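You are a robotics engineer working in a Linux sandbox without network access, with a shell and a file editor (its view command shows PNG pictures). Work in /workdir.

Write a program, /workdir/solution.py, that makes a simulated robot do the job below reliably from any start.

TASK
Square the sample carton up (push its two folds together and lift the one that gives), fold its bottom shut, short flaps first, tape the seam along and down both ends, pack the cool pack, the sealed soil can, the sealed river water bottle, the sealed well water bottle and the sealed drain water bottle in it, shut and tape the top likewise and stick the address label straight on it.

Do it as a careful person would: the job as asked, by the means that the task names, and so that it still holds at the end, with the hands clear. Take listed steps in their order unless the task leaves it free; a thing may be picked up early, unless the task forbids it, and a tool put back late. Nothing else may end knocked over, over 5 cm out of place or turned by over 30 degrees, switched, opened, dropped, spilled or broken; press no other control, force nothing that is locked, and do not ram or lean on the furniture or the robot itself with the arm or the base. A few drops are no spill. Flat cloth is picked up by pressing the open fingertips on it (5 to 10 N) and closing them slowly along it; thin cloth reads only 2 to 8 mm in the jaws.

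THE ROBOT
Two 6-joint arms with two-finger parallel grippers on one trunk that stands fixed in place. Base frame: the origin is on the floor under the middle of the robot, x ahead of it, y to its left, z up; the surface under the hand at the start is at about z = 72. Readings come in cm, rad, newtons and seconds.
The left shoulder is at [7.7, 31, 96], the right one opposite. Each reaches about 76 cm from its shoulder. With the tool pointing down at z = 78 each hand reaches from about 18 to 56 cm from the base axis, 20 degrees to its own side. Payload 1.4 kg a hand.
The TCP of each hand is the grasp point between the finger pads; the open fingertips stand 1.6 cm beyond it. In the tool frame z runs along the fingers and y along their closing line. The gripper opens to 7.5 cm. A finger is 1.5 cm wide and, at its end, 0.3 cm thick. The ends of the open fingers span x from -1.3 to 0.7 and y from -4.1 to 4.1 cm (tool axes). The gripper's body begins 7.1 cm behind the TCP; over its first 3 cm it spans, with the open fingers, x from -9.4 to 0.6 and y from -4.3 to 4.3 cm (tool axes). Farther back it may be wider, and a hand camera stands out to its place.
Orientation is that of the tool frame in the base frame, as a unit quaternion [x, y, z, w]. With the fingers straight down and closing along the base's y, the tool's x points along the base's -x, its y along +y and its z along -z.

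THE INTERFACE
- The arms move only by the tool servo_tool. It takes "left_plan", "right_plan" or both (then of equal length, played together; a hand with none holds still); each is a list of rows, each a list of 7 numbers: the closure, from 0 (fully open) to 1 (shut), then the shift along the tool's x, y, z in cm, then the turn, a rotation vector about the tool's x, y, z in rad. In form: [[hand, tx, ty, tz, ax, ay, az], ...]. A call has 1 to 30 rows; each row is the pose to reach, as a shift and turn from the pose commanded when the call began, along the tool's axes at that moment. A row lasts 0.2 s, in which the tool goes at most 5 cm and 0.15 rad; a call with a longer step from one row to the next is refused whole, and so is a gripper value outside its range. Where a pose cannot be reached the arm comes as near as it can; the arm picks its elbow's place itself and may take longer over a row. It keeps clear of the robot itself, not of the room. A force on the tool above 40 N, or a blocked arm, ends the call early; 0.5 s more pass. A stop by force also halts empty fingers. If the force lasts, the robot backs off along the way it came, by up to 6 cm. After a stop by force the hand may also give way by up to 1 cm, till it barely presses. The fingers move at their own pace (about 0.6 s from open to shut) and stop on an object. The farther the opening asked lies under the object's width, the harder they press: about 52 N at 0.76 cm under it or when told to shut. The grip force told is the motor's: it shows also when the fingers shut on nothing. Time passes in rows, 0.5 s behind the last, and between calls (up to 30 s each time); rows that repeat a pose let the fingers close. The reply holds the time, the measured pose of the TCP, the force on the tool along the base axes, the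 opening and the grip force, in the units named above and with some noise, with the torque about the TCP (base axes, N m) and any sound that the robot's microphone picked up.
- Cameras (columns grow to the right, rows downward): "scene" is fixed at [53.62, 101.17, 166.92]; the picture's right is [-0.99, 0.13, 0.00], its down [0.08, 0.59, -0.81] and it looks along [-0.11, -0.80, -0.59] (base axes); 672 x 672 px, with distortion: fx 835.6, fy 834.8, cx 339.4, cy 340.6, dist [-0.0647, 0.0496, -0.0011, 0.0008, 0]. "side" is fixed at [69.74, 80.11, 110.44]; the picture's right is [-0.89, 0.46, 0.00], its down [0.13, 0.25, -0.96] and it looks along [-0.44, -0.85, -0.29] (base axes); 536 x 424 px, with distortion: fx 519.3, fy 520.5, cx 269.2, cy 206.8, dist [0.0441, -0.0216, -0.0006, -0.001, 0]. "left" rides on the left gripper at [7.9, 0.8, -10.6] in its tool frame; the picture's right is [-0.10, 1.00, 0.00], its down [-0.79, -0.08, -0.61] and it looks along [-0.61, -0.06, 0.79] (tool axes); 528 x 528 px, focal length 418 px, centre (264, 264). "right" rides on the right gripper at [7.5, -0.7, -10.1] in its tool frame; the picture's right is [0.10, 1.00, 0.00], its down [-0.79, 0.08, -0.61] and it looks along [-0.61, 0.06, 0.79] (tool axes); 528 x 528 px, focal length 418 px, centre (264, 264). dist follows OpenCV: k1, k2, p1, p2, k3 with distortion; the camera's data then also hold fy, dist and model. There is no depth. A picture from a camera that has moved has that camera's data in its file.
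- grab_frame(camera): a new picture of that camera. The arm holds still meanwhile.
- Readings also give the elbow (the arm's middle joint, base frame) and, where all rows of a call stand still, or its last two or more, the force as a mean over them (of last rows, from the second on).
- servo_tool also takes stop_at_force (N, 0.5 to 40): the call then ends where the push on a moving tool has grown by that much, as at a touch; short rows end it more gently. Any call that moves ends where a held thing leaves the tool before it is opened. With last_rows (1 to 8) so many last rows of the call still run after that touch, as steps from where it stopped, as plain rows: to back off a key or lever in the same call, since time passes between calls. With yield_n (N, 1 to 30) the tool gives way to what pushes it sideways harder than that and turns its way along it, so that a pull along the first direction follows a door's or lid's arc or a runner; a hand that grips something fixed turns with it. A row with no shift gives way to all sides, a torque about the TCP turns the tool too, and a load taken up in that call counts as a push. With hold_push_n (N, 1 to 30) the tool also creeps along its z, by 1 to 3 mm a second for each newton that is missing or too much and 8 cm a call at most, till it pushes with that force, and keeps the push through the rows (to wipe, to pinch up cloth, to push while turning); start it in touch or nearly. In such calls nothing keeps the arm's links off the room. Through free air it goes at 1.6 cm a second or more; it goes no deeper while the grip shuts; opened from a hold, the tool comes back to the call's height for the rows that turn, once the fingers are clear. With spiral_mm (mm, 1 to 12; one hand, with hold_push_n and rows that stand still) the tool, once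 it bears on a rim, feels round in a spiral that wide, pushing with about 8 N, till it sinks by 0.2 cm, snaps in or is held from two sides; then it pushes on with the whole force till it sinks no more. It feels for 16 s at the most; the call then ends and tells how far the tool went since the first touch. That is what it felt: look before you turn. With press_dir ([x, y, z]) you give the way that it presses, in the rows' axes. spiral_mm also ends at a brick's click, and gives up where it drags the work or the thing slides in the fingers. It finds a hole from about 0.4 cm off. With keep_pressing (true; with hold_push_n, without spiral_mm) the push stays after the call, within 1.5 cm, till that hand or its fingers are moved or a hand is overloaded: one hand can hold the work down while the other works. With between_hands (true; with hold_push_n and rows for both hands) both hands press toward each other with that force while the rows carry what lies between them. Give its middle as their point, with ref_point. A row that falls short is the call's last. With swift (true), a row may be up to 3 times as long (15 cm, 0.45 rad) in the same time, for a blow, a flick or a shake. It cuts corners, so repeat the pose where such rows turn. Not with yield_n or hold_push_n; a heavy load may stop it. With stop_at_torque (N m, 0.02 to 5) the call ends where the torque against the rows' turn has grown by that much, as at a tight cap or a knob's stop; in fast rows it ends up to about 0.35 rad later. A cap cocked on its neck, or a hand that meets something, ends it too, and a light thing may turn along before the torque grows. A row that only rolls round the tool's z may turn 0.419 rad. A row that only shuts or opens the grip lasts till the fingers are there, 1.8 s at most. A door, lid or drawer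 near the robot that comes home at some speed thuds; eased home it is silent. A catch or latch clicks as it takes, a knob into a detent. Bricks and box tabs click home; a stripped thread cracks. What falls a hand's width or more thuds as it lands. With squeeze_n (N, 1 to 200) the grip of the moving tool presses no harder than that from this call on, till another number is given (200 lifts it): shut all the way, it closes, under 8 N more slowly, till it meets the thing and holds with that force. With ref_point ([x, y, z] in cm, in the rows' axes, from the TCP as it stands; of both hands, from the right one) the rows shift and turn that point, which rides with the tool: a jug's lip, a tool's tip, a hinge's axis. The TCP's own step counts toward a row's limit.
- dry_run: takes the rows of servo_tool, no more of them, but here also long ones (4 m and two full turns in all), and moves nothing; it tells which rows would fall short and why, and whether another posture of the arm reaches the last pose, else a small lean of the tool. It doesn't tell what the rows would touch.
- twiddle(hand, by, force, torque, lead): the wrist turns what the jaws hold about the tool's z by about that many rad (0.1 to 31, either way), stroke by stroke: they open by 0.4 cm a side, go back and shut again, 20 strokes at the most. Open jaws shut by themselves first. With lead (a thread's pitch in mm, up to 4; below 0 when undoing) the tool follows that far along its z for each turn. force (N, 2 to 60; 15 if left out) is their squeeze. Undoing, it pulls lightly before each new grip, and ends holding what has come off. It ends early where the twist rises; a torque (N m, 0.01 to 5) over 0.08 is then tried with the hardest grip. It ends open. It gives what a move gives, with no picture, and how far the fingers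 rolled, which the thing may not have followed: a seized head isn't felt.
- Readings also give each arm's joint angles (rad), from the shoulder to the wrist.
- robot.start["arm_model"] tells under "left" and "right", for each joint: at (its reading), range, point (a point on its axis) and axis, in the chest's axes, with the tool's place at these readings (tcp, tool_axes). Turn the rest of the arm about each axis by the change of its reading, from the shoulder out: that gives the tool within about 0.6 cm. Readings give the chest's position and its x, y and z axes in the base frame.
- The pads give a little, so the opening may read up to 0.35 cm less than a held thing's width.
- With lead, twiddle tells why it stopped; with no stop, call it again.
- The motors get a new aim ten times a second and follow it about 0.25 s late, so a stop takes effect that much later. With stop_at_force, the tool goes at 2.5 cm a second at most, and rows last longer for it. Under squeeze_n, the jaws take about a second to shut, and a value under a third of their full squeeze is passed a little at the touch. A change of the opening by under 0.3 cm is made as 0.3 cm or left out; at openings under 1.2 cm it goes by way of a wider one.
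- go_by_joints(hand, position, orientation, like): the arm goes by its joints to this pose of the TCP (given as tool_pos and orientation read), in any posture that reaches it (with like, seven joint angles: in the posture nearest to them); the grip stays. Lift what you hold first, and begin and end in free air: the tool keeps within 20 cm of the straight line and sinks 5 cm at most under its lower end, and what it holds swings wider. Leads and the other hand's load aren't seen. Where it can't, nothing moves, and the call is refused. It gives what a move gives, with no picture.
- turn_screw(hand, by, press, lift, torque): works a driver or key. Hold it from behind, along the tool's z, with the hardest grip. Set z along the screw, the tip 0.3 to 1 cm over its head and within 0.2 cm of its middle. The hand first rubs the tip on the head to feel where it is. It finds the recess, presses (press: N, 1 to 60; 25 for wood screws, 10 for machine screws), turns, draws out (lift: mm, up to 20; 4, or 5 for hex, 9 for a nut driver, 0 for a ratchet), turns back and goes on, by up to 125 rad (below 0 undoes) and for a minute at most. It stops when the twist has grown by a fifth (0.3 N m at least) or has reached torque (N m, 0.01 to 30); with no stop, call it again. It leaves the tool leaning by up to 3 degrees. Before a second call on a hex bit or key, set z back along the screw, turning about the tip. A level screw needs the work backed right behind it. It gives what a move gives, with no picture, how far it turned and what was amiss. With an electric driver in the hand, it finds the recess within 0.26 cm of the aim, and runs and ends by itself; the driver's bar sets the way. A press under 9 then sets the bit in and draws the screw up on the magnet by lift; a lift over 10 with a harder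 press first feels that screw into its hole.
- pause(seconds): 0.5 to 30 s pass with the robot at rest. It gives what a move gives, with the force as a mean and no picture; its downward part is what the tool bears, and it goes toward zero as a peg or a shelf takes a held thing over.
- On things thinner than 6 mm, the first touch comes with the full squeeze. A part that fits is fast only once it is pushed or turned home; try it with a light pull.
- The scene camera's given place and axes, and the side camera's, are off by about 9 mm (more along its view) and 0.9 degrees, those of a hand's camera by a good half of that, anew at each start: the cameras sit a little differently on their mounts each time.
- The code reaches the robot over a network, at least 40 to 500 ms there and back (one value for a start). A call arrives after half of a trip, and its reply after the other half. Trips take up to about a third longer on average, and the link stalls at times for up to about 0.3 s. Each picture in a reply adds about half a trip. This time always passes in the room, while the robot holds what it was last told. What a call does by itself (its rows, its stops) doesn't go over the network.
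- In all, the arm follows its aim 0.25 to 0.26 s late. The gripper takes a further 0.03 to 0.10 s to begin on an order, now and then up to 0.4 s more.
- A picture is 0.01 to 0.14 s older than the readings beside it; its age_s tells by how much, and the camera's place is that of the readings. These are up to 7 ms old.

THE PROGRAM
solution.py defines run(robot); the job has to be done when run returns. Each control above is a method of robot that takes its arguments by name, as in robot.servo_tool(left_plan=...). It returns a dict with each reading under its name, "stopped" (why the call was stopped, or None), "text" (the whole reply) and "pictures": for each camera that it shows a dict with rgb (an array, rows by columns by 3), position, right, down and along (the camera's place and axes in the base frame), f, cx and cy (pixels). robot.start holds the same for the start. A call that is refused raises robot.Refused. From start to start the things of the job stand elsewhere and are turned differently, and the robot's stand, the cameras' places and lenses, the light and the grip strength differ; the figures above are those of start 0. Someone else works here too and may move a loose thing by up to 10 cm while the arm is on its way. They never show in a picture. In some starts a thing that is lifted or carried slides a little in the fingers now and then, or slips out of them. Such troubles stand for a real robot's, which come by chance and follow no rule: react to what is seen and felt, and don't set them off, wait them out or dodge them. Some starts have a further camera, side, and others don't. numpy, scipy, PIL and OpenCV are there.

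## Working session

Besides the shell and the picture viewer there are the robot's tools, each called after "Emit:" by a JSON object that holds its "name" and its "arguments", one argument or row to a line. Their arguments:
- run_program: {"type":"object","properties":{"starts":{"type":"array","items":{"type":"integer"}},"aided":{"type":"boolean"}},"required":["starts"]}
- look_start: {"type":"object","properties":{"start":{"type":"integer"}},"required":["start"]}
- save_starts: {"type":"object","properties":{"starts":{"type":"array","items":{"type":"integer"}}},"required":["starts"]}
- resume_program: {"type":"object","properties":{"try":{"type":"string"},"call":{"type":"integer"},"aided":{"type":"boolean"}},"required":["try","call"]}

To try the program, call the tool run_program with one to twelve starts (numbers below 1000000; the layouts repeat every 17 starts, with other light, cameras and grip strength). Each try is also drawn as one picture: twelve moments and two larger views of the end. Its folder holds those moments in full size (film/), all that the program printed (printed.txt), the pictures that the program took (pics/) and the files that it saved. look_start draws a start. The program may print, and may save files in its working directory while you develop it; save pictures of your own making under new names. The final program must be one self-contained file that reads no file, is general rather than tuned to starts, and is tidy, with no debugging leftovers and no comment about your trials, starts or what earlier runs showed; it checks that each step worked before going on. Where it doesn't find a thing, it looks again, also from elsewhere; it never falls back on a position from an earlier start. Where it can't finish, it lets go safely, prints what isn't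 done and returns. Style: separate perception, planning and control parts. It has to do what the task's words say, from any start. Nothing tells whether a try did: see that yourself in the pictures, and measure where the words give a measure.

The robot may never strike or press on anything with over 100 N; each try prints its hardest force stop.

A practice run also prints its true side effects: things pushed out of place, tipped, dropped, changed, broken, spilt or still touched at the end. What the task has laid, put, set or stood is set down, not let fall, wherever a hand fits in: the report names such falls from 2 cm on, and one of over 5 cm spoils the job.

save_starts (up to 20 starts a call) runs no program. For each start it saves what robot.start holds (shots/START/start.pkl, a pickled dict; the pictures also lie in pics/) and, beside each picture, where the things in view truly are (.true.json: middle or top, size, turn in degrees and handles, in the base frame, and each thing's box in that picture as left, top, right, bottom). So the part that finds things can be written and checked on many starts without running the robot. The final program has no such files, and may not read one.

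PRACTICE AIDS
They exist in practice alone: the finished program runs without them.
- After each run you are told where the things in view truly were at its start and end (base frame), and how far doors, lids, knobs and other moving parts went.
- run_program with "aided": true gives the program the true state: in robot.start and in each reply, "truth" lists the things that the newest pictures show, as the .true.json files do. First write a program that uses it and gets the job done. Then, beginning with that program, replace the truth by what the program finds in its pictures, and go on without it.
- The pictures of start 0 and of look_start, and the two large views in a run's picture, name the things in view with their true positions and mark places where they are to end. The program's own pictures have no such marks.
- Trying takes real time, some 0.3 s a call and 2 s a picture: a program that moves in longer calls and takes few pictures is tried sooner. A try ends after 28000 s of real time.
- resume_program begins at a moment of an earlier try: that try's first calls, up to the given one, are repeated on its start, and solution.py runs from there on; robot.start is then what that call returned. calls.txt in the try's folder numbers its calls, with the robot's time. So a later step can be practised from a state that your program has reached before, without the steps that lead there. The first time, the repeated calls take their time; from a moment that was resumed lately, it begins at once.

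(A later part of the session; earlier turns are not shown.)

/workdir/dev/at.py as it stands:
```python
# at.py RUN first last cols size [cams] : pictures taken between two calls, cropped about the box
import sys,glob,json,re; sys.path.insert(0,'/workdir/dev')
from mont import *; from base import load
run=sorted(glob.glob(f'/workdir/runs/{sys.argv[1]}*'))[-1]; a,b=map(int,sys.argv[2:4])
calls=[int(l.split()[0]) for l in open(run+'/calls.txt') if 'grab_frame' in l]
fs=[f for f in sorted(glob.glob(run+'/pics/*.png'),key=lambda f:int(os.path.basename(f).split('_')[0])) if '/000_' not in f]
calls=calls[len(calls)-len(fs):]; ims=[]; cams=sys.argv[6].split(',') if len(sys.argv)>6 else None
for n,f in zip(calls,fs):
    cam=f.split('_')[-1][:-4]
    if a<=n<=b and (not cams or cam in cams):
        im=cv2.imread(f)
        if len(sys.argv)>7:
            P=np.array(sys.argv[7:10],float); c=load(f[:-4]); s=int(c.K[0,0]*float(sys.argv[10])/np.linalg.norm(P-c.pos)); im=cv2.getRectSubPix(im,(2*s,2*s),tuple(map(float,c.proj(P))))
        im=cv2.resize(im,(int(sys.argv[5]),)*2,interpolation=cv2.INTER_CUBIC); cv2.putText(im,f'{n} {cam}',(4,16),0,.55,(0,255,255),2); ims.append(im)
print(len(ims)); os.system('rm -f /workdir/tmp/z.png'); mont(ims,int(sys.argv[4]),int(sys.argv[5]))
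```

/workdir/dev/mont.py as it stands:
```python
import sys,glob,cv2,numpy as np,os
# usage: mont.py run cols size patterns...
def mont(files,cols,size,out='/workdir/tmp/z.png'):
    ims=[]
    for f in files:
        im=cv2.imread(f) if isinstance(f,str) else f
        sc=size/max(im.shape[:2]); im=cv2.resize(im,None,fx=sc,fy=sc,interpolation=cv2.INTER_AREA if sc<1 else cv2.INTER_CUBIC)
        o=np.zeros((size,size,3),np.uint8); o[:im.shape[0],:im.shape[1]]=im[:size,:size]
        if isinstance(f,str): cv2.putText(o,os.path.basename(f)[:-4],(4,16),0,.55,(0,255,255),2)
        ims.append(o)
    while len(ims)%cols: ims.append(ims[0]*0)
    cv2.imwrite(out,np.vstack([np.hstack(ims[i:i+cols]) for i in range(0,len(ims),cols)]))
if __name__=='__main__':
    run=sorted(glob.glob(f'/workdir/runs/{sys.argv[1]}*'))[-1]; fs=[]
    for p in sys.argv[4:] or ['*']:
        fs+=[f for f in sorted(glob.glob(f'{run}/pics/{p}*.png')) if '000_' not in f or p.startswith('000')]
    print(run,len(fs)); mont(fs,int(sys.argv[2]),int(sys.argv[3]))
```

View /workdir/runs/151_start144/film.png

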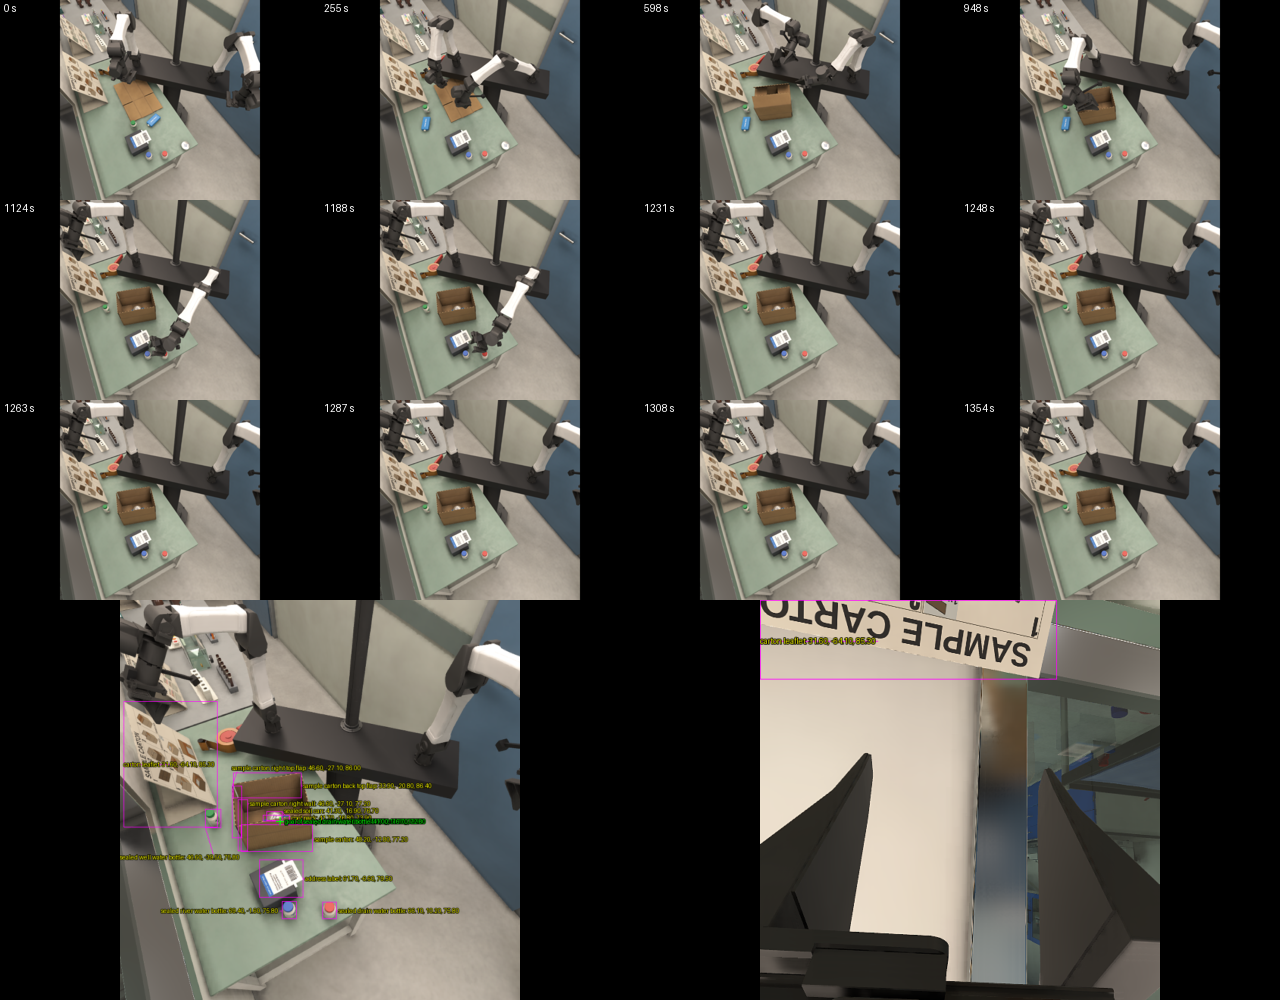

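```bash
cd /workdir; awk '/== checkpoint 389/,0' runs/151_start144/log.txt | grep -v "^   T " | cut -c1-200 | sed -n '40,175p'
```

```text
#432 set_item:2864 L 36,8,73 e-0.1,-0.0,0.7 a0 g5.2 
#433 set_item:2865 L 36,8,73 e-0.1,0.0,0.6 a0 g7.2 
#434 set_item:2867 L 36,8,82 e-0.1,0.1,-0.3 a1 g7.2 
carry soil can right 90 0.0 160 [ 40.5 -15.5  75.2] 119.70564215668873 1.9 True
#436 park:2583 L 37,51,111 e-0.4,0.3,-0.0 a1 g7.2 
#437 take_item:2818 R 51,-9,103 e-0.1,-0.0,0.1 a0 g7.2 
#438 take_item:2818 R 36,8,82 e-0.2,-0.1,-0.1 a1 g7.2 
#440 descend:825 R 37,8,74 e-0.1,0.3,0.2 a1 g7.2 
#441 descend:827 R 37,8,73 e-0.1,0.2,0.1 a1 g7.2 
#442 take_item:2839 R 37,8,73 e-0.2,0.2,0.0 a1 g5.2 
#443 take_item:2843 R 37,8,82 e-0.2,0.1,-0.5 a1 g5.2 
#444 set_item:2852 R 40,-16,95 e0.1,-0.1,-0.1 a0 g5.2 
#445 set_item:2853 R 41,-16,77 e0.0,-0.0,0.0 a1 g5.2 
#446 set_item:2859 R 41,-16,76 e0.0,-0.1,-0.0 a1 g5.2 
#447 set_item:2864 R 41,-16,76 e0.0,-0.1,-0.1 a1 g5.2 
#448 set_item:2865 R 41,-16,76 e0.0,-0.1,-0.1 a1 g6.6 
#449 set_item:2867 R 40,-16,95 e0.0,-0.3,-0.1 a1 g6.6 
carry river water bottle left 31 0.0 300 [42.  4. 72.] 260 0.8 False
#451 park:2583 R 37,-51,111 e-0.1,-0.2,-0.0 a1 g6.6 
#452 park:2583 R 37,-51,111 e-0.1,-0.3,0.2 a1 g6.6 
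#453 take_item:2818 L 66,6,85 e-0.1,-0.2,0.5 a0 g4.8 
#454 take_item:2818 L 66,6,85 e0.1,-0.3,0.3 a1 g4.8 
#458 descend:825 L 68,3,79 e-0.0,0.0,0.1 a0 g4.8 
#459 descend:827 L 68,3,78 e0.2,-0.1,0.3 a0 g4.8 
#460 take_item:2835 L 68,3,78 e-0.6,0.2,-1.5 a2 g4.8 
#461 grip_gently:794 L 68,3,78 e-0.7,0.1,-1.6 a2 g0.0 
#462 grip_gently:796 L 68,3,78 e-0.7,0.1,-1.6 a2 g0.0 
Trying again: the river water bottle is not in the fingers
#463 regain:2880 L 68,3,78 e-0.8,0.2,-1.6 a2 g4.8 
#464 regain:2881 L 68,3,83 e-0.6,0.1,-1.8 a2 g4.8 
#466 look_at:2639 L 65,7,87 e-0.4,0.1,-0.8 a1 g7.5 
   find river water bottle [67.9  2.  -0. ] err [-1.2  1.7  0. ] [0.99, 0.77]
carry river water bottle left 31 0.0 300 [42.  4. 72.] 260 0.7 False
#469 take_item:2818 L 66,5,85 e-0.0,0.0,0.0 a0 g4.8 
#473 descend:825 L 67,3,79 e0.2,-0.1,0.5 a1 g4.8 
#474 descend:826 L 67,3,79 e-0.3,0.0,-0.8 a1 g4.8 
#475 descend:827 L 67,3,78 e-0.1,-0.1,0.1 a0 g4.8 
#476 grip_gently:794 L 67,3,78 e-0.3,-0.0,-0.5 a1 g0.0 
#477 grip_gently:796 L 67,3,78 e-0.3,-0.0,-0.5 a1 g0.0 
Trying again: the river water bottle is not in the fingers
#478 regain:2880 L 67,3,78 e-0.3,-0.1,-0.5 a1 g4.8 
#479 regain:2881 L 67,3,83 e-0.4,0.0,-1.1 a1 g4.8 
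#481 look_at:2639 L 63,6,91 e-0.2,0.1,-0.9 a1 g7.5 
   find river water bottle [67.6  1.   0. ] err [-1.4  1.6  0. ] [0.99, 1.03]
carry river water bottle left 31 0.0 300 [40.  6. 72.] 260 -0.2 False
#484 take_item:2818 L 66,4,85 e-0.0,0.1,0.2 a0 g4.8 
#488 descend:825 L 67,2,79 e0.2,-0.1,0.5 a1 g4.8 
#489 descend:826 L 67,2,79 e0.1,0.0,0.2 a0 g4.8 
#490 descend:827 L 67,2,78 e0.1,-0.1,0.4 a0 g4.8 
#491 take_item:2835 L 67,2,78 e-0.5,-0.1,-0.6 a1 g4.8 
#492 grip_gently:794 L 67,2,78 e-0.9,-0.1,-1.2 a2 g0.0 
#493 grip_gently:796 L 67,2,78 e-0.9,-0.1,-1.2 a2 g0.0 
Trying again: the river water bottle is not in the fingers
#494 regain:2880 L 67,2,78 e-0.9,-0.1,-1.2 a2 g4.8 
#495 regain:2881 L 67,2,83 e-0.7,-0.1,-1.7 a2 g4.8 
#497 look_at:2639 L 62,5,90 e-0.1,-0.1,-0.5 a0 g7.5 
   find river water bottle [67.7  0.8  0. ] err [-1.4  1.6  0. ] [0.98, 1.03]
carry river water bottle left 31 0.0 300 [40.  4. 72.] 260 -0.2 False
#500 take_item:2818 L 66,4,85 e0.0,-0.1,0.5 a0 g4.8 
#501 take_item:2818 L 66,4,85 e-0.1,-0.2,-0.4 a0 g4.8 
#505 descend:825 L 67,1,79 e0.0,-0.0,0.1 a1 g4.8 
#506 descend:827 L 67,1,78 e-0.0,-0.2,0.3 a0 g4.8 
#507 grip_gently:794 L 67,1,78 e0.1,-0.2,0.0 a0 g0.0 
#508 grip_gently:796 L 67,1,78 e0.1,-0.2,0.0 a0 g0.0 
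Trying again: the river water bottle is not in the fingers
#509 regain:2880 L 67,1,78 e0.1,-0.2,0.0 a0 g4.8 
#510 regain:2881 L 67,1,83 e-0.1,-0.1,-1.3 a1 g4.8 
#512 look_at:2639 L 64,4,88 e-0.1,0.1,-0.2 a0 g7.5 
   find river water bottle [68.1  0.  -0. ] err [-1.3  1.6  0. ] [0.99, 1.0]
Setback while trying to pack the samples: no way to move the river water bottle
#516 let_go:3723 L 64,4,88 e-0.1,0.1,-0.2 a0 g7.5 | R 37,-51,111 e-0.1,-0.2,0.6 a1 g6.6 
#517 withdraw:2600 R 37,-51,111 e-0.1,-0.3,0.6 a1 g7.5 
#518 withdraw:2600 L 64,4,88 e-0.1,0.1,-0.3 a0 g7.5 
#519 park:2583 L 37,51,111 e0.1,0.2,-0.1 a0 g7.5 
#521 look_at:2639 R 25,-17,110 e-0.1,-0.0,-0.0 a0 g7.5 
   box  [ 40.7 -15.5 -60.   90.3   2.1   0.9   1.4  -1.2] err [-0.3  1.3  2.  -0.9  2.2  2.2  1.4 -2.1] 0.9
Setback while trying to pack the samples: no way to move the river water bottle
#526 let_go:3723 L 37,51,111 e0.0,0.2,-0.1 a0 g7.5 | R 25,-17,110 e-0.1,0.0,-0.0 a0 g7.5 
#527 withdraw:2600 R 25,-17,110 e-0.1,0.0,-0.0 a0 g7.5 
#528 withdraw:2600 L 37,51,111 e0.0,0.2,-0.1 a0 g7.5 
#529 park:2583 R 37,-51,111 e0.1,-0.2,-0.2 a0 g7.5 
#531 look_at:2639 R 35,-26,103 e0.1,-0.0,-0.1 a0 g7.5 
   box  [ 40.4 -15.6 -60.8  91.1   0.2   0.9   2.1   1.4] err [-0.7  1.2  1.2 -0.1  0.3  2.2  2.1  0.5] 1.02
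Setback while trying to pack the samples: no way to move the river water bottle
#536 let_go:3723 L 37,51,111 e-0.0,0.2,-0.1 a0 g7.5 | R 35,-26,103 e0.1,-0.0,-0.1 a0 g7.5 
#537 withdraw:2600 R 35,-26,103 e0.1,-0.0,-0.1 a0 g7.5 
#538 withdraw:2600 L 37,51,111 e-0.0,0.2,-0.1 a0 g7.5 
#539 park:2583 R 37,-51,111 e-0.1,0.0,-0.3 a1 g7.5 
#541 look_at:2639 R 28,-20,113 e-0.1,0.1,0.0 a0 g7.5 
   box  [ 40.6 -15.7 -60.2  90.8   1.5   0.3   1.2  -0.4] err [-0.4  1.1  1.8 -0.4  1.6  1.6  1.2 -1.3] 0.91
Setback while trying to pack the samples: no way to move the river water bottle
#546 let_go:3723 L 37,51,111 e-0.0,0.2,-0.1 a0 g7.5 | R 28,-20,113 e-0.1,0.1,-0.0 a0 g7.5 
#547 withdraw:2600 R 28,-20,113 e-0.1,0.1,-0.0 a0 g7.5 
#548 withdraw:2600 L 37,51,111 e-0.1,0.2,-0.1 a0 g7.5 
#549 park:2583 R 37,-51,111 e-0.0,-0.0,-0.0 a0 g7.5 
#551 look_at:2639 R 31,-20,109 e-0.1,-0.0,-0.0 a0 g7.5 
#552 look_at:2639 R 27,-15,109 e-0.1,-0.0,0.1 a0 g7.5 
   box  [ 40.1 -15.7 -60.3  91.    0.3  -0.    3.6   2.5] err [-0.9  1.1  1.7 -0.2  0.4  1.3  3.6  1.6] 0.95
Setback while trying to pack the samples: no way to move the river water bottle
#557 let_go:3723 L 37,51,111 e-0.1,0.2,-0.0 a0 g7.5 | R 27,-15,109 e-0.1,-0.0,0.1 a0 g7.5 
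#558 withdraw:2600 R 27,-15,109 e-0.1,-0.0,0.1 a0 g7.5 
#559 withdraw:2600 L 37,51,111 e-0.1,0.2,-0.0 a0 g7.5 
#560 park:2583 R 38,-43,109 e0.0,-0.0,-0.2 a0 g7.5 
#561 park:2583 R 37,-51,111 e-0.0,0.0,-0.3 a0 g7.5 
#563 look_at:2639 R 38,-25,103 e-0.0,-0.0,-0.2 a0 g7.5 
   box  [ 40.4 -15.7 -60.4  91.1   0.5  -0.1   2.3   1.6] err [-0.7  1.1  1.6 -0.2  0.6  1.2  2.3  0.7] 0.97
Setback while trying to pack the samples: no way to move the river water bottle
   off addre[-1.2  1.5  1.4] river[-1.3  1.6  0. ] well [-0.6  1.5  0. ] drain[-1.5  1.5  0. ]
== checkpoint 566 8 pack the samples FAILED cpu=29 t=1294
#568 let_go:3723 L 37,51,111 e-0.1,0.2,-0.0 a0 g7.5 | R 38,-25,103 e-0.0,-0.0,-0.2 a1 g7.5 
#569 withdraw:2600 R 38,-25,103 e-0.1,-0.0,-0.2 a0 g7.5 
#570 withdraw:2600 L 37,51,111 e-0.1,0.2,-0.0 a0 g7.5 
#571 park:2583 R 37,-51,111 e-0.1,0.1,-0.2 a0 g7.5 
#573 look_at:2639 R 12,-51,99 e-0.2,0.1,-0.1 a0 g7.5 
   find tape gun [  3.6 -52.7 356.8] err [0.3 0.5 1.8] [0.9, 0.7]
#575 grasp_gun:3299 R 17,-58,80 e-0.2,0.3,-0.2 a1 g4.6 
#578 descend:825 R 17,-58,75 e0.1,0.1,-0.1 a0 g4.6 
#579 descend:827 R 17,-58,74 e0.0,0.3,-0.2 a1 g4.6 
#580 grasp_gun:3303 R 17,-58,74 e0.0,0.2,-0.2 a1 g2.4 
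#581 shift_gun:3316 R 14,-61,74 e-0.3,-0.4,-0.1 a1 g2.3 
#582 shift_gun:3317 R 14,-61,74 e-0.0,-0.0,-0.1 a1 g2.3 
#583 release_gun:3309 R 14,-61,74 e0.1,0.7,-0.2 a1 g4.5 
#584 release_gun:3310 R 14,-61,81 e0.3,0.6,-0.3 a1 g4.5 
#586 look_at:2639 R 10,-54,92 e0.1,0.0,0.0 a0 g7.5 
#587 look_at:2639 R 10,-54,92 e0.1,0.0,0.0 a0 g7.5 
   find tape gun [  4.5 -49.9 329.6] err [0.3 0.6 1.6] [0.92, 0.53]
#590 let_go:3723 L 37,51,111 e-0.2,0.2,0.0 a0 g7.5 | R 10,-54,92 e0.1,0.0,0.0 a0 g7.5 
#591 withdraw:2600 R 10,-54,92 e0.1,0.0,0.0 a0 g7.5 
#592 withdraw:2600 L 37,51,111 e-0.2,0.2,0.0 a0 g7.5 
#593 park:2583 R 37,-51,111 e0.2,0.0,-0.0 a0 g7.5 
Not done: pack the samples; fold the short top flaps; fold the long top flaps; tape the top; take the label; stick the label on; put the tape gun back
== checkpoint 593 end t=1354
```

```bash
cd /workdir; cat src/k_items.py; cat src/h_items.py
```

```text
class Packer(Worker):
    """Moving the items about."""

    carry = None                         # the one that was begun last

    def take_item(self, carry):
        """Pick an item up. Returns False if it no longer stands where the carry was planned for."""
        hands, item, hand, self.carry = self.hands, carry.item, carry.hand, carry
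        by_cap = item.grip_height > 3
        glancing = by_cap and carry.dip < 70
        self.park(OTHER[hand])
        self.travel(hand, carry.pick().raised(HOVER[0]).backed(HOVER[1]))
        for _ in range(3):
            picture = self.eyes.take(hand)
            place = sight(item, picture) or self.confirm(item, hand)
            place = gauge(item, place, picture) if glancing else place
            moved, item.place = norm((place.origin - item.place.origin)[:2]), place
            if moved > 2:
                return False
            grip = carry.pick()
            near = grip.raised(HOVER[0] / 2).backed(HOVER[1] / 2)
            hands.descend(hand, near, grip)
            if hands.lag(hand)[2] < 1.1:
                break
            hands.move(1.2, **{hand: near})                         # a finger has come down on it: look from closer
        else:
            raise Setback(f'the fingers do not get round the {item.name}')
        if by_cap:
            hands.settle(hand, within=0.4)
        if glancing:
            hands.grip_gently(hand)
        else:
            hands.grip(hand, 0)
        if not -0.7 < hands.gap(hand) - item.width < 1.1:
            raise Setback(f'the {item.name} is not in the fingers')
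        hands.loads[hand] = item_load(item, grip)
        hands.move(1.5, **{hand: grip.raised(9).opened(0)})
        return True

    def set_item(self, carry, in_box):
        hands, item, hand, end = self.hands, carry.item, carry.hand, carry.setting().opened(0)
        inward = (self.world.carton.place.origin - carry.foot) * [0.14, 0.14, 0]
        way = [end.raised(9)]
        if in_box:
            way = [end.raised(19).shifted(inward), end.raised(10).shifted(inward), end.raised(5)]
        self.travel(hand, way[0], without=(item,))
        hands.move(**{hand: way + [end.raised(1.2)]})
        hands.settle(hand)
        if hands.gap(hand) < item.width - 0.8:
            raise Setback(f'the {item.name} has slipped out')
        if hands.lag(hand)[2] > 1.2 and not in_box:
            raise Setback(f'something is under the {item.name}')
        hands.move(CREEP, **{hand: end.raised(0 if in_box else -0.4)})
        hands.loads[hand] = Load()
        item.place = Place(*carry.foot[:2], carry.set_head + carry.pick_yaw - carry.pick_head)
        item.place.origin[2] = carry.foot[2]
        gap = item.width + (1.2 if in_box else GRIP_SLACK)
        hands.move(**{hand: end})
        hands.grip(hand, gap)
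        away = way[::-1] if in_box else [end.raised(HOVER[0]).backed(HOVER[1])]
        hands.move(2.5, **{hand: [target.opened(gap) for target in away]})

    def regain(self, carry):
        """After a setback: put the item back if it is still held, and find it again."""
        hands, item, hand = self.hands, carry.item, carry.hand
        if hands.loads[hand].weight and hands.gap(hand) > item.width - 0.8:
            self.withdraw(hand)
            self.travel(hand, carry.pick().opened(0).raised(9), without=(item,))
            hands.move(**{hand: carry.pick().opened(0).raised(1.2)})
            hands.move(CREEP, **{hand: carry.pick().opened(0)})
        if hands.loads[hand].weight:
            hands.loads[hand] = Load()
            item.place = Place(*hands.pose(hand).pos[:2], item.place.yaw)
        hands.grip(hand, item.width + GRIP_SLACK)
        hands.move(**{hand: hands.targets[hand].raised(max(0, TABLE_Z + 12 - hands.targets[hand].pos[2]))})
        if not self.world.in_box(item):
            self.find(item)

    def bring(self, item, goal_for, zone=NO_SPHERES, pinned=()):
        """Bring an item to a goal, by way of another spot if need be; items in the way are moved first."""
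        world, relays = self.world, []
        for attempt in range(12):
            if world.in_box(item):
                return
            self.check_things()
            goal = goal_for(item)
            carry = goal.in_box and item.lying and attempt < 7 and plan_righting(world, self.arms, item, relays)
            carry = carry or plan_bringing(world, self.arms, item, goal, pinned, relays)
            if not carry:
                break
            blockers = carry.blockers(world, self.arms)
            if blockers and len(pinned) < 2:
                self.put_aside(blockers[0], np.vstack([zone, carry.sweep(self.arms)]), (*pinned, item))
                continue
            try:
                if self.take_item(carry):
                    self.set_item(carry, goal.in_box and carry.final)
                    if carry.final:
                        return
                    relays.append(carry.foot)
                    if isinstance(carry, Righting):
                        relays.clear()
                        self.find(item)
            except Setback as setback:
                print(f'Trying again: {setback}')
                self.regain(carry)
        raise Setback(f'no way to move the {item.name}')

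    def put_aside(self, item, zone, pinned=()):
        box = Box(self.work, 90).upright().solids()
        self.bring(item, lambda _: table_goal(self.world, self.arms, item, zone, item.place.origin, box), zone, pinned)

    def clear(self, zone):
        """Move all items out of the spheres that the work needs."""
        for _ in range(8):
            for item in in_the_way(self.world, zone)[:1]:
                self.put_aside(item, zone)

    def pack(self):
        world = self.world
        while world.items:
            item = world.items[0]
            self.bring(item, lambda _: box_goal(world, self.arms, item))
            world.packed.append(world.items.pop(0))
        self.park(*HANDS)
        self.find_box(1, 6)



# ---- carrying the items

DIPS = np.array([90, 100, 110, 80, 72, 64, 56, 48, 40, 31, 22])
HEADS = np.arange(0, 360, 20)
GRIP_SLACK = 1.8                         # how much wider than an item the fingers open
EXTRA_CARRY = 0.6                        # the room (cm) that one more carry is worth
HOVER = 4, 5                             # how far the hand waits over an item, and back along the fingers
UPRIGHT = np.eye(3)
# In the box: u, v, height, and a lean toward the robot that keeps the wrist off the far flap.
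SLOTS = {'cool pack': (0, 0.8, 0.2, 8), 'soil can': (0, 0.4, 2.5, 3)}
BOTTLE_SLOTS = {False: [(-9.2, 0, 0, 0), (9.2, 0, 0, 0), (0, -5.5, 0, 0)],                      # standing
                True: [(-5.5, 4.9, 1.8, 20), (5.5, 4.9, 1.8, 19), (-5.5, -4.1, 1.8, -12)]}       # lying
# To stand a fallen bottle up: the dip at which it is taken, the heading from that of its cap, and the dip at the end.
RIGHTINGS = (41, 180, 131), (121, 0, 31)


def at_item(item, foot, head, dip, lean=UPRIGHT):
    """The open hand at an item, over this point of its foot."""
    point = foot + (item.grip_height + PAD[2]) * lean[:, 2]
    return Target.tip(point, lean @ aim(head, dip), item.width + GRIP_SLACK, PAD)


def item_load(item, grip):
    points = item.place.world(grid((-item.reach, 0, item.reach), (0,), np.linspace(0.3, 0.8, 2) * item.height))
    return Load(item.weight, in_hand(grip, points.mean(0)), as_spheres(in_hand(grip, points), item.width / 2))


def rate_grips(arms, hand, item, feet, heads, solids, work=(), able=True, lean=UPRIGHT, shift=0.0, dips=DIPS):
    """The room for a hand at an item and over it, for each foot point, heading and dip."""
    heads = np.asarray(heads, float)
    rot = lean @ aim(heads[:, None], dips)
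    pos = np.asarray(feet)[:, None, None] + (item.grip_height + PAD[2]) * lean[:, 2] - rot @ PAD
    pos += shift * heading(heads)[:, None]
    rot, room = np.broadcast_to(rot, pos.shape + (3,)), np.where(able, 2.5, -9.0) + 0 * pos[..., 0]
    other = arms[OTHER[hand]].spheres(PARKED, FULL_GAP)[::4], RADII[::4] + 4
    for lift, back in ((0, 0), (4, 0), (8, 0), (19, 0)) if work else ((0, 0), HOVER, (9, 0)):
        able = room > -1
        poses = pos[able] + lift * Z - back * rot[able][..., 2], rot[able], item.width + (1.2 if work else GRIP_SLACK)
        room[able] = np.minimum(room[able], ease(arms[hand], *poses, solids, other=other, work=work))
        if work:
            room[able] = np.minimum(room[able], 1 + room_at_work(*poses, work))
    return room - np.abs(dips - 90) / 150


class Goal:
    """Where an item may be set down: foot points, headings, and each hand's room for them at each dip."""

    def __init__(self, feet, heads, rooms, in_box=False, lean=UPRIGHT):
        self.feet, self.heads, self.rooms, self.in_box, self.lean = feet, heads, rooms, in_box, lean


def table_goal(world, arms, item, zone, near, solids=(), dips=DIPS):
    """Spots on the table that are clear of a zone, the better the nearer to a point."""
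    feet = grid(np.arange(18, 74, 2), np.arange(-50, 60, 2), [TABLE_Z])
    feet, radius = feet[world.table.inset(feet) > 3], item.width / 2 + 0.4
    points = feet[:, None, None] + heading(HEADS)[:, None] * np.unique([-item.reach, 0, item.reach])[:, None]
    solids, low = [*world.solids(item), *solids], zone[zone[:, 2] - zone[:, 3] < TABLE_Z + item.height + 1.8]
    free = (world.table.inset(points).min(-1) > radius + 1) & (clearance(points + Z, radius, solids) > 1.8)
    for index in np.flatnonzero(free.any(1)) if len(low) else ():
        free[index] &= separation(points[index, ..., :2], np.full(points.shape[2], radius), low[:, :2], low[:, 3]) > 2
    order = [index for index in norm(feet - near).argsort() if free[index].any()]
    order = order[:120:2] + order[120::6]
    feet, able = feet[order], free[order, :, None]
    stretch = np.min([norm((feet - arm.base)[:, :2]) for arm in arms.values()], 0)
    detour = (norm(feet - near) / 60 + np.maximum(0, stretch - 52) / 8)[:, None, None]
    rooms = {hand: np.min([rate_grips(arms, hand, item, feet, HEADS, solids, able=able, shift=shift, dips=dips)
                           for shift in {0, -item.reach}], 0) - detour for hand in HANDS}
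    return Goal(feet, HEADS, rooms)


def box_goal(world, arms, item):
    """An item's slot in the box."""
    u, v, height, lean = SLOTS.get(item.name) or BOTTLE_SLOTS[item.lying][
        sum(other.lying == item.lying for other in world.packed if other in world.bottles)]
    box = world.carton
    feet = [box.place.at(u, v, BOARD * 2 + height)]
    heads = box.place.yaw + np.arange(0, 360, 180 if item.period else 15)
    work, lean = box.panels() + [solid for other in world.packed for solid in other.solids()], turn(box.place.u, lean)
    rooms = {hand: rate_grips(arms, hand, item, feet, heads, world.solids(item, box), work, DIPS > 70, lean)
             for hand in HANDS}
    return Goal(feet, heads, rooms, True, lean)


class Carry:
    """How a hand takes an item and sets it down: at the same dip, so that the item stays upright."""

    def __init__(self, item, hand, dip, shift, pick_head, foot, set_head, lean):
        self.item, self.hand, self.dip, self.shift = item, hand, dip, shift
        self.pick_head, self.pick_yaw = pick_head, item.place.yaw
        self.foot, self.set_head, self.lean = foot, set_head, lean
        self.merit, self.final = 0.0, True

    def pick(self):
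        item = self.item
        head = self.pick_head + (wrap(item.place.yaw - self.pick_yaw, item.period) if item.period else 0)
        return at_item(item, item.place.origin + self.shift * heading(head), head, self.dip)

    def setting(self):
        return at_item(self.item, self.foot + self.shift * heading(self.set_head), self.set_head, self.dip, self.lean)

    def sweep(self, arms):
        """The spheres of the arm while it takes the item."""
        pick, arm = self.pick(), arms[self.hand]
        centres = arm.spheres(arm.solve(pick.pos + np.outer((0, 4), Z), pick.rot)[0], pick.gap).reshape(-1, 3)
        return np.c_[centres, np.resize(RADII, len(centres))]

    def blockers(self, world, arms):
        return [other for other in world.items
                if other is not self.item and room_for(self.sweep(arms), other.solids()) < 0.6]


class Righting(Carry):
    """A carry that stands a fallen bottle up."""

    def __init__(self, item, hand, dip, turn_by, set_dip, goal):
        foot, head, _ = np.unravel_index(goal.rooms[hand].argmax(), goal.rooms[hand].shape)
        super().__init__(item, hand, dip, 0.0, item.place.yaw + turn_by, goal.feet[foot], goal.heads[head], UPRIGHT)
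        self.set_dip, self.final = set_dip, False

    def setting(self):
        return at_item(self.item.stood_up(), self.foot, self.set_head, self.set_dip)


def plan_carry(world, arms, item, goal, pinned, turns=(0, 180)):
    """The best single carry to a goal. Other items may have to give way first, but not the pinned ones."""
    best, fixed = None, world.solids(item, *(other for other in world.items if other not in pinned))
    takes = grid((0,), HEADS) if not item.period else grid(
        (0,) if goal.in_box else (0, -item.reach), item.place.yaw + np.array(turns))
    for hand in HANDS if len(goal.feet) else ():
        sets = goal.rooms[hand].reshape(-1, len(DIPS))
        for shift, head in takes:
            at = [item.place.origin + shift * heading(head)], [head]
            bare, amid = (rate_grips(arms, hand, item, *at, solids)[0, 0] for solids in (fixed, world.solids(item)))
            for dip in np.flatnonzero(np.minimum(bare, sets.max(0)) > -0.8):
                foot, turn_to = np.unravel_index(sets[:, dip].argmax(), goal.rooms[hand].shape[:2])
                carry = Carry(item, hand, DIPS[dip], shift, head, goal.feet[foot], goal.heads[turn_to], goal.lean)
                count = len(carry.blockers(world, arms))
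                rooms = np.array([(bare if count else amid)[dip], sets[:, dip].max()])
                carry.merit = 0.8 * rooms.min() + 0.1 * rooms.sum() + shift / 12 - 1.3 * EXTRA_CARRY * count
                if not best or carry.merit > best.merit:
                    best = carry
    return best


def plan_bringing(world, arms, item, goal, pinned=(), relays=()):
    """The next carry that brings an item to a goal: at once, or to a new spot where it can be taken better."""
    if not any(np.any(rooms > -0.8) for rooms in goal.rooms.values()):
        return None
    direct, ends = plan_carry(world, arms, item, goal, pinned), {hand: goal.rooms[hand].max((0, 1)) for hand in HANDS}
    price, used = EXTRA_CARRY * (1 + len(relays)), as_spheres(np.reshape(relays, (-1, 3)))
    if direct and direct.merit > np.max(list(ends.values())) - price:
        return direct
    spots = table_goal(world, arms, item, used, (item.place.origin + world.carton.place.at(-20, -15)) / 2)
    onward = np.max([np.minimum(spots.rooms[hand], ends[hand]) for hand in HANDS], (0, 3), initial=-9)
    onward = np.maximum(onward, np.minimum(spots.rooms[LEFT][..., 0], 0))
    onward = np.maximum(onward, np.roll(onward, len(HEADS) // 2, 1)) if item.period else onward.max(1, keepdims=True)
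    spots.rooms = {hand: np.minimum(rooms, onward[..., None]) + 0.1 * (rooms - 2)
                   for hand, rooms in spots.rooms.items()}
    relay = plan_carry(world, arms, item, spots, pinned)
    if not relay or (direct and direct.merit > relay.merit - price):
        return direct
    relay.final = False
    return relay


def plan_righting(world, arms, item, relays):
    """The carry that stands a fallen bottle up, or else one that lays it where that can be done."""
    near, solids, carries = world.carton.place.at(-20, -15), world.solids(item), []
    spots = table_goal(world, arms, item, as_spheres(np.reshape(relays, (-1, 3))), (item.place.origin + near) / 2)
    onward = np.minimum(np.max([rooms[..., 0] for rooms in spots.rooms.values()], 0), 0)
    for dip, turn_by, set_dip in RIGHTINGS:
        stands = table_goal(world, arms, item.stood_up(), NO_SPHERES, near, dips=np.array([set_dip]))
        for hand in HANDS if len(stands.feet) and len(spots.feet) else ():
            here, there = (np.minimum(stands.rooms[hand].max(), rate_grips(
                arms, hand, item, feet, np.add(yaws, turn_by), solids, dips=np.array([dip]))[..., 0])
                for feet, yaws in (([item.place.origin], [item.place.yaw]), (spots.feet, HEADS)))
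            carries.append(Righting(item, hand, dip, turn_by, set_dip, stands))
            carries[-1].merit, onward = here.item() + EXTRA_CARRY * (1 + len(relays)), np.maximum(onward, there)
    for turn_by in (0, 180):
        ahead = np.roll(onward, len(HEADS) * turn_by // 360, 1)[..., None]
        rooms = {hand: np.minimum(rooms, ahead) + 0.1 * (rooms - 2) for hand, rooms in spots.rooms.items()}
        if relay := plan_carry(world, arms, item, Goal(spots.feet, HEADS, rooms), (), (turn_by,)):
            relay.final = False
            carries.append(relay)
    return max((carry for carry in carries if carry.merit > -0.8), key=lambda carry: carry.merit, default=None)
```

```bash
cd /workdir; python3 dev/at.py 151_start144 453 512 5 330 left; dev/show gauge; dev/show descend grip_gently settle confirm
```

```text
11
# d_perception.py
def gauge(thing, place, picture):
    """A small thing's place with its height, as one camera has it: the thing's size tells how far off it is."""
    def shape(numbers):
        return [([piece + numbers[2] * Z for piece in pieces], *classes)
                for pieces, *classes in placed_outlines(thing, (*numbers[:2], place.yaw))]
    numbers, quality = fit_outlines(shape, [*place.origin[:2], 0], [2, 2, 1.5], [picture], (2.0, 1.2, 0.6, 0.4))
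    if quality < 0.7 or abs(numbers[2]) > 2:
        return place
    top = numbers + (TABLE_Z + thing.height) * Z
    found = Place(0, 0, place.yaw)
    found.origin = top + 0.03 * (picture.pos - top) - thing.height * Z      # blur makes things look a little small
    return found
# c_control.py
    def grip_gently(self, hand):
        """Close slowly, so that a round thing that is badly caught does not shoot out; then hold firmly."""
        try:
            self.grip(hand, 0, squeeze_n=7)
        finally:
            self.grip(hand, 0, squeeze_n=200)
# c_control.py
    def settle(self, *hands, within=0.5):
        """In free air: learn how far the joints rest off their targets and make up for it."""
        off = [hand for hand in hands if norm(self.lag(hand)) > within]
        for hand in off:
            target = self.targets[hand]
            error = self.arms[hand].solve(target.pos, target.rot)[0] - self.joints(hand)
            error[np.abs(error) < 0.004] = 0
            self.droop[hand] = np.clip(self.droop[hand] + 0.85 * error, -0.035, 0.035)
            self.drag[hand] = np.where(error, np.sign(error), self.drag[hand])
        if off:
            self.move(**{hand: self.targets[hand] for hand in off})
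# c_control.py
    def descend(self, hand, *way):
        """Come down to a target that lies close over something hard."""
        self.move(1.2, **{hand: [*way[:-1], way[-1].raised(1.4)]})
        self.settle(hand, within=0.4)
        self.move(CREEP, **{hand: way[-1]})
# j_worker.py
    def confirm(self, thing, *hands):
        """From where the hands wait: make sure that a thing is still in its place, and measure it once more."""
        pictures = [self.eyes.take(name) for name in ('scene', *hands)]
        (_, anywhere), (_, here) = self.search_near(thing, pictures, 12, 20), self.search_near(thing, pictures, 2, 4)
        if anywhere > max(here + 0.15, 0.3):
            raise Setback(f'the {thing.name} is not where it was')
        return measure(thing, thing.place, pictures, 0.7)[0]
```

View /workdir/tmp/z.png

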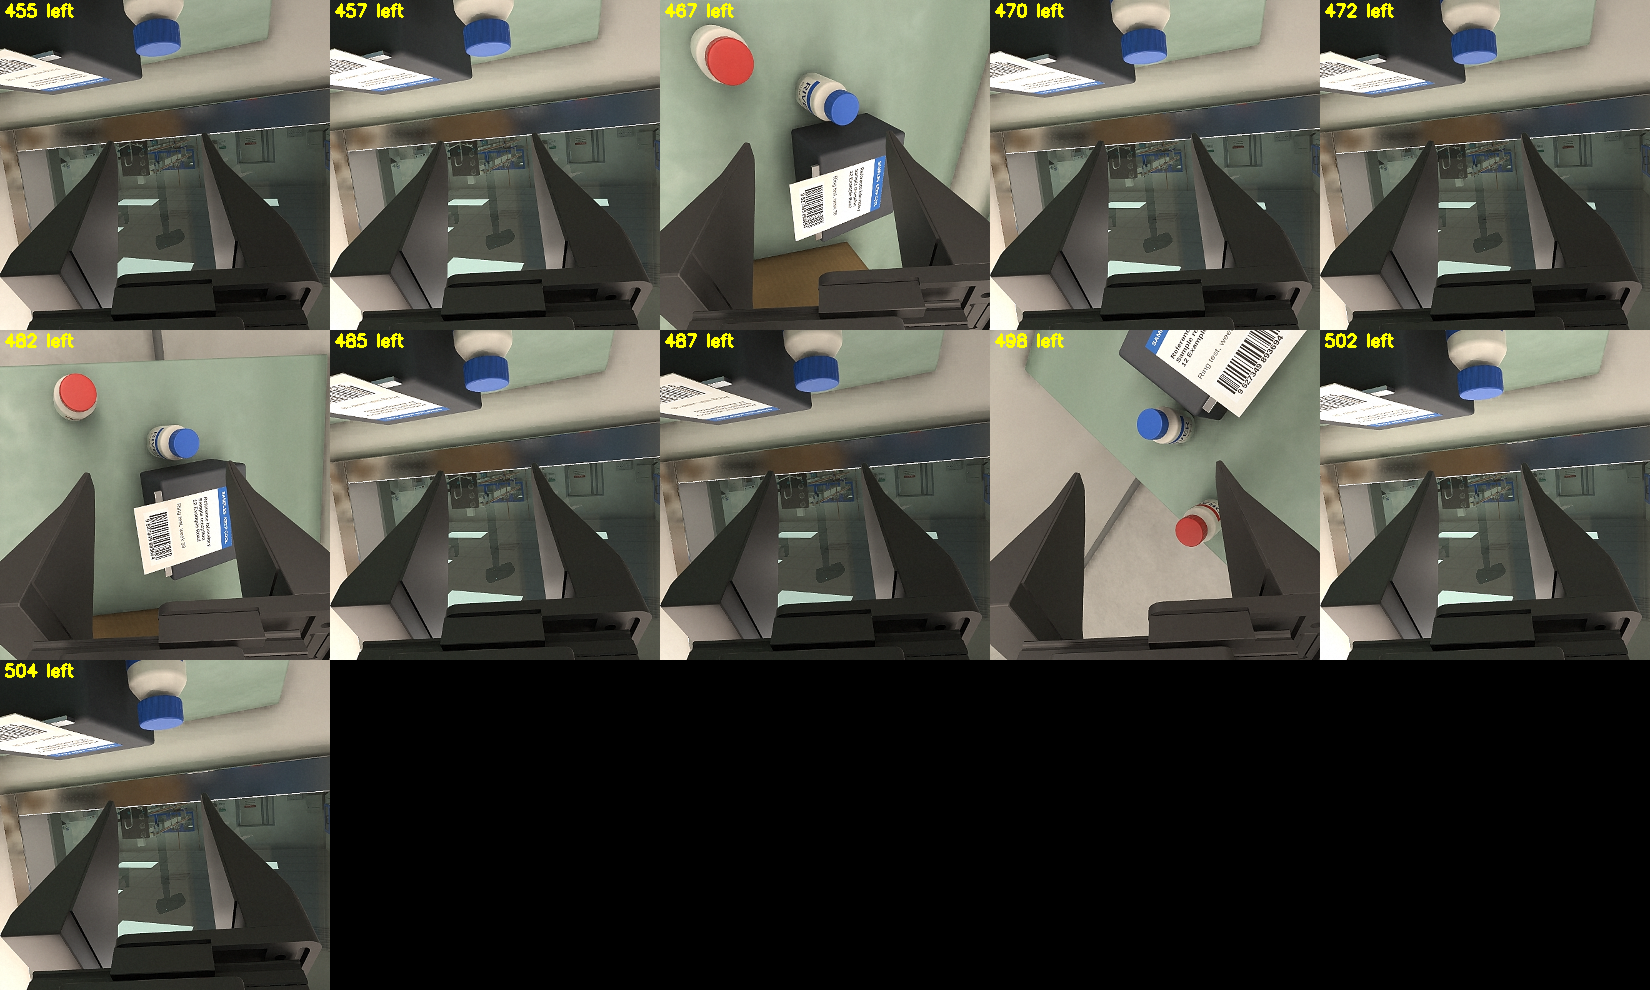

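```bash
cd /workdir; dev/show fit_outlines measure placed_outlines Bottle; cat tmp/st.py; grep -n "^PAD\b\|^PAD =" src/*.py
```

```text
# b_things.py
class Bottle(Item):
    """It stands and is taken by its cap; or it has fallen over, its cap along u, and is taken by its body."""
    def __init__(self, name, colour, lying=False):
        self.colour, self.lying, cap = colour, lying, drum(0, 0, 1.53, (6.15, 7.6))
        if lying:
            cap, body = (piece[:, ::-1] + [-3.8, 0, 1.95] for piece in (cap, drum(0, 0, 1.95, (0, 5))))
            pattern = [(patch((2.7, 3.5), (-0.7, 0.7), 2.0, 0.8), {colour}),
                       (patch((-3, 0.5), (-1, 1), 2.0, 1.0), {PALE, PLAIN}),
                       (np.vstack([patch((-2, 4), (v, v), 2.0) for v in (-3.6, 3.6)]), SEEN - {colour, PALE})]
            outlines = [([cap], {colour}, {TABLE}), ([body], {PALE, PLAIN}, {TABLE})]
            super().__init__(name, pattern, outlines, ((-3.8, 3.8), (-1.95, 1.95), (0, 3.9), 0), 360, 3.9, 0.9, 0.8)
        else:
            pattern = [(ring(0, 0, (0.5, 1.0), 7.2), {colour}), (ring(0, 0, (2.9, 3.4), 7.2), SEEN - {colour})]
            outlines = [([cap], {colour}, SEEN - {colour, DARK})]
            super().__init__(name, pattern, outlines, ((0, 0), (0, 0), (0, 7.6), 1.95), 0, 3.0, 5.7, 0.8)
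    def forms(self):
        other = Bottle(self.name, self.colour, not self.lying)
        other.place = self.place
        return [self, other]
    def stood_up(self):
        """A fallen bottle as it stands while the fingers are still round its body."""
        other = Bottle(self.name, self.colour)
        other.width, other.grip_height = self.width, 3.0
        return other
# d_perception.py
def fit_outlines(shape, start, spread, pictures, reaches=(1.2, 0.6, 0.4)):
    """Fit a model to the edges in the pictures.
    shape(numbers) gives the outlines as a Thing has them, in the base frame; `spread` tells how far
    each number may lie off `start`. Returns the numbers and the share of the outline that fits.
    """
    start, spread = np.array(start, float), np.array(spread, float)
    steps, quality = np.zeros(len(start)), 0.0
    for reach in reaches:
        matches = [[Edges(picture, *outline, reach) for picture in pictures]
                   for outline in shape(start + steps * spread)]
        def errors(trial):
            outlines = shape(start + trial * spread)
            return np.concatenate([edges.errors(np.vstack(outline[0])) for outline, row in zip(outlines, matches)
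                                   for edges in row])
        steps = least_squares(lambda trial: np.r_[tempered(errors(trial), max(1.5, 3 * reach)), 2 * trial], steps,
                              max_nfev=12).x
        visible = sum(edges.visible for row in matches for edges in row)
        quality = (np.abs(errors(steps)) < 3).sum() / max(visible, 10)
    return start + steps * spread, quality
# d_perception.py
def placed_outlines(thing, numbers):
    place = Place(*numbers)
    return [([place.world(piece) for piece in pieces], *classes) for pieces, *classes in thing.outlines]
# d_perception.py
def measure(thing, place, pictures, spread=1.0):
    """Refine a thing's place by its outline."""
    numbers, quality = fit_outlines(lambda trial: placed_outlines(thing, trial), place.numbers,
                                    [spread, spread, 6 * spread if thing.period else 1e-3], pictures)
    return Place(*numbers), quality
import sys,pickle,glob,time; sys.path.insert(0,'/workdir/dev')
import sol
from sol import *
from plan import why
np.set_printoptions(precision=1,suppress=True,linewidth=220)
def load(run,n=None):
    d=sorted(glob.glob(f'/workdir/runs/{run}*'))[-1]
    n=n or max(int(p.split('/')[-1][:-4]) for p in glob.glob(d+'/state/*.pkl'))
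    s,T,L=pickle.load(open(f'{d}/state/{n}.pkl','rb')); j=Job.__new__(Job); j.__dict__.update(s); [setattr(t,'is_long',t.radius>12) for t in [*j.world.things(),j.world.flat] if isinstance(t,Thing)]; vars(j.eyes).setdefault('greys',{k:np.array([.04,-.09,0]) for k in j.eyes.told_mounts}); return j,T
import json
def picture(j,path,posture=None):
    d=json.load(open(path[:-4]+'.json')); d['rgb']=cv2.imread(path)[...,::-1]; name=path[:-4].split('_')[-1]
    class R:
        Refused=Exception
        def grab_frame(s,camera): return {'pictures':{camera:d},'text':''}
    j.hands.robot=R(); return j.eyes.take(name)
import os
def frames(run):
    run=sorted(glob.glob('/workdir/runs/'+run+'*'))[-1]
    calls=[int(l.split()[0]) for l in open(run+'/calls.txt') if 'grab_frame' in l]
    fs=[f for f in sorted(glob.glob(run+'/pics/*.png'),key=lambda f:int(os.path.basename(f).split('_')[0])) if '/000_' not in f]
    return dict(zip(calls[len(calls)-len(fs):],fs))
def proj(p,P):
    px=p.project(P); return px[0] if isinstance(px,tuple) else px
src/f_motions.py:4:PAD = np.array([0.0, 0.0, 0.8])          # between the pads, near the fingertips
```

```bash
cd /workdir; dev/show Survey; grep -h "^carry" runs/1[45]*/log.txt | awk '{ if ($0 ~ /bottle/) print $6}' | sort -n | uniq -c
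```

```text
# d_perception.py
class Survey:
    """What a set of pictures shows on level planes over a square of the table."""
    CELL = 0.4
    def __init__(self, pictures, middle, reach):
        self.pictures, self.planes = pictures, {}
        self.corner, self.size = np.asarray(middle[:2]) - reach, int(2 * reach / self.CELL) + 1
        self.points = self.CELL * np.stack(np.indices((self.size, self.size)), -1) + self.corner
    def votes(self, height, wanted):
        """From -1 to 1 for each cell: whether the pictures show these classes there. Steep views count most."""
        if height not in self.planes:
            points = np.dstack([self.points, np.full(self.points.shape[:2], TABLE_Z + height)])
            classes = np.array([picture.classes_at(points) for picture in self.pictures], np.uint8)
            steepness = np.float32([unit(picture.pos - points)[..., 2] ** 4 for picture in self.pictures])
            weights = steepness * (classes != HIDDEN)
            self.planes[height] = classes, weights / np.maximum(weights.sum(0), 1e-6)
        classes, weights = self.planes[height]
        return np.where(among(classes, wanted), weights, -weights).sum(0)
    def search(self, thing, yaws=None, allowed=None):
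        """The place where the thing's pattern fits best, and how well, up to 1."""
        if yaws is None:
            yaws = np.arange(0, thing.period, 6) if thing.period else [0]
        pad = int(34 / self.CELL)
        maps = [np.pad(self.votes(points[0, 2], wanted), pad) for points, wanted in thing.pattern]
        covered = np.pad(np.float32(under_beam(self.points) & thing.is_long), pad)
        best = None, -1.0
        for yaw in yaws:
            score, hidden = np.zeros((2, self.size, self.size), np.float32)
            for (points, _), votes in zip(thing.pattern, maps):
                shifts = pad + np.rint(points @ spin(2, math.radians(yaw)).T / self.CELL).astype(int)
                windows = [np.s_[i:i + self.size, j:j + self.size] for i, j, _ in shifts]
                score += sum(votes[window] for window in windows) / len(windows)
                hidden += sum(covered[window] for window in windows[::3]) / len(windows[::3])
            score = cv2.blur(score, (3, 3)) / (len(maps) - np.minimum(hidden, 0.35 * len(maps)))
            if allowed is not None:
                score[~allowed] = -1
            cell = np.unravel_index(score.argmax(), score.shape)
            if score[cell] > best[1]:
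                best = Place(*self.points[cell], yaw), float(score[cell])
        return best
     15 22
      8 31
     20 40
      1 41
     38 48
     19 56
     18 64
     13 72
      8 80
    142 90
     58 100
     73 110
```

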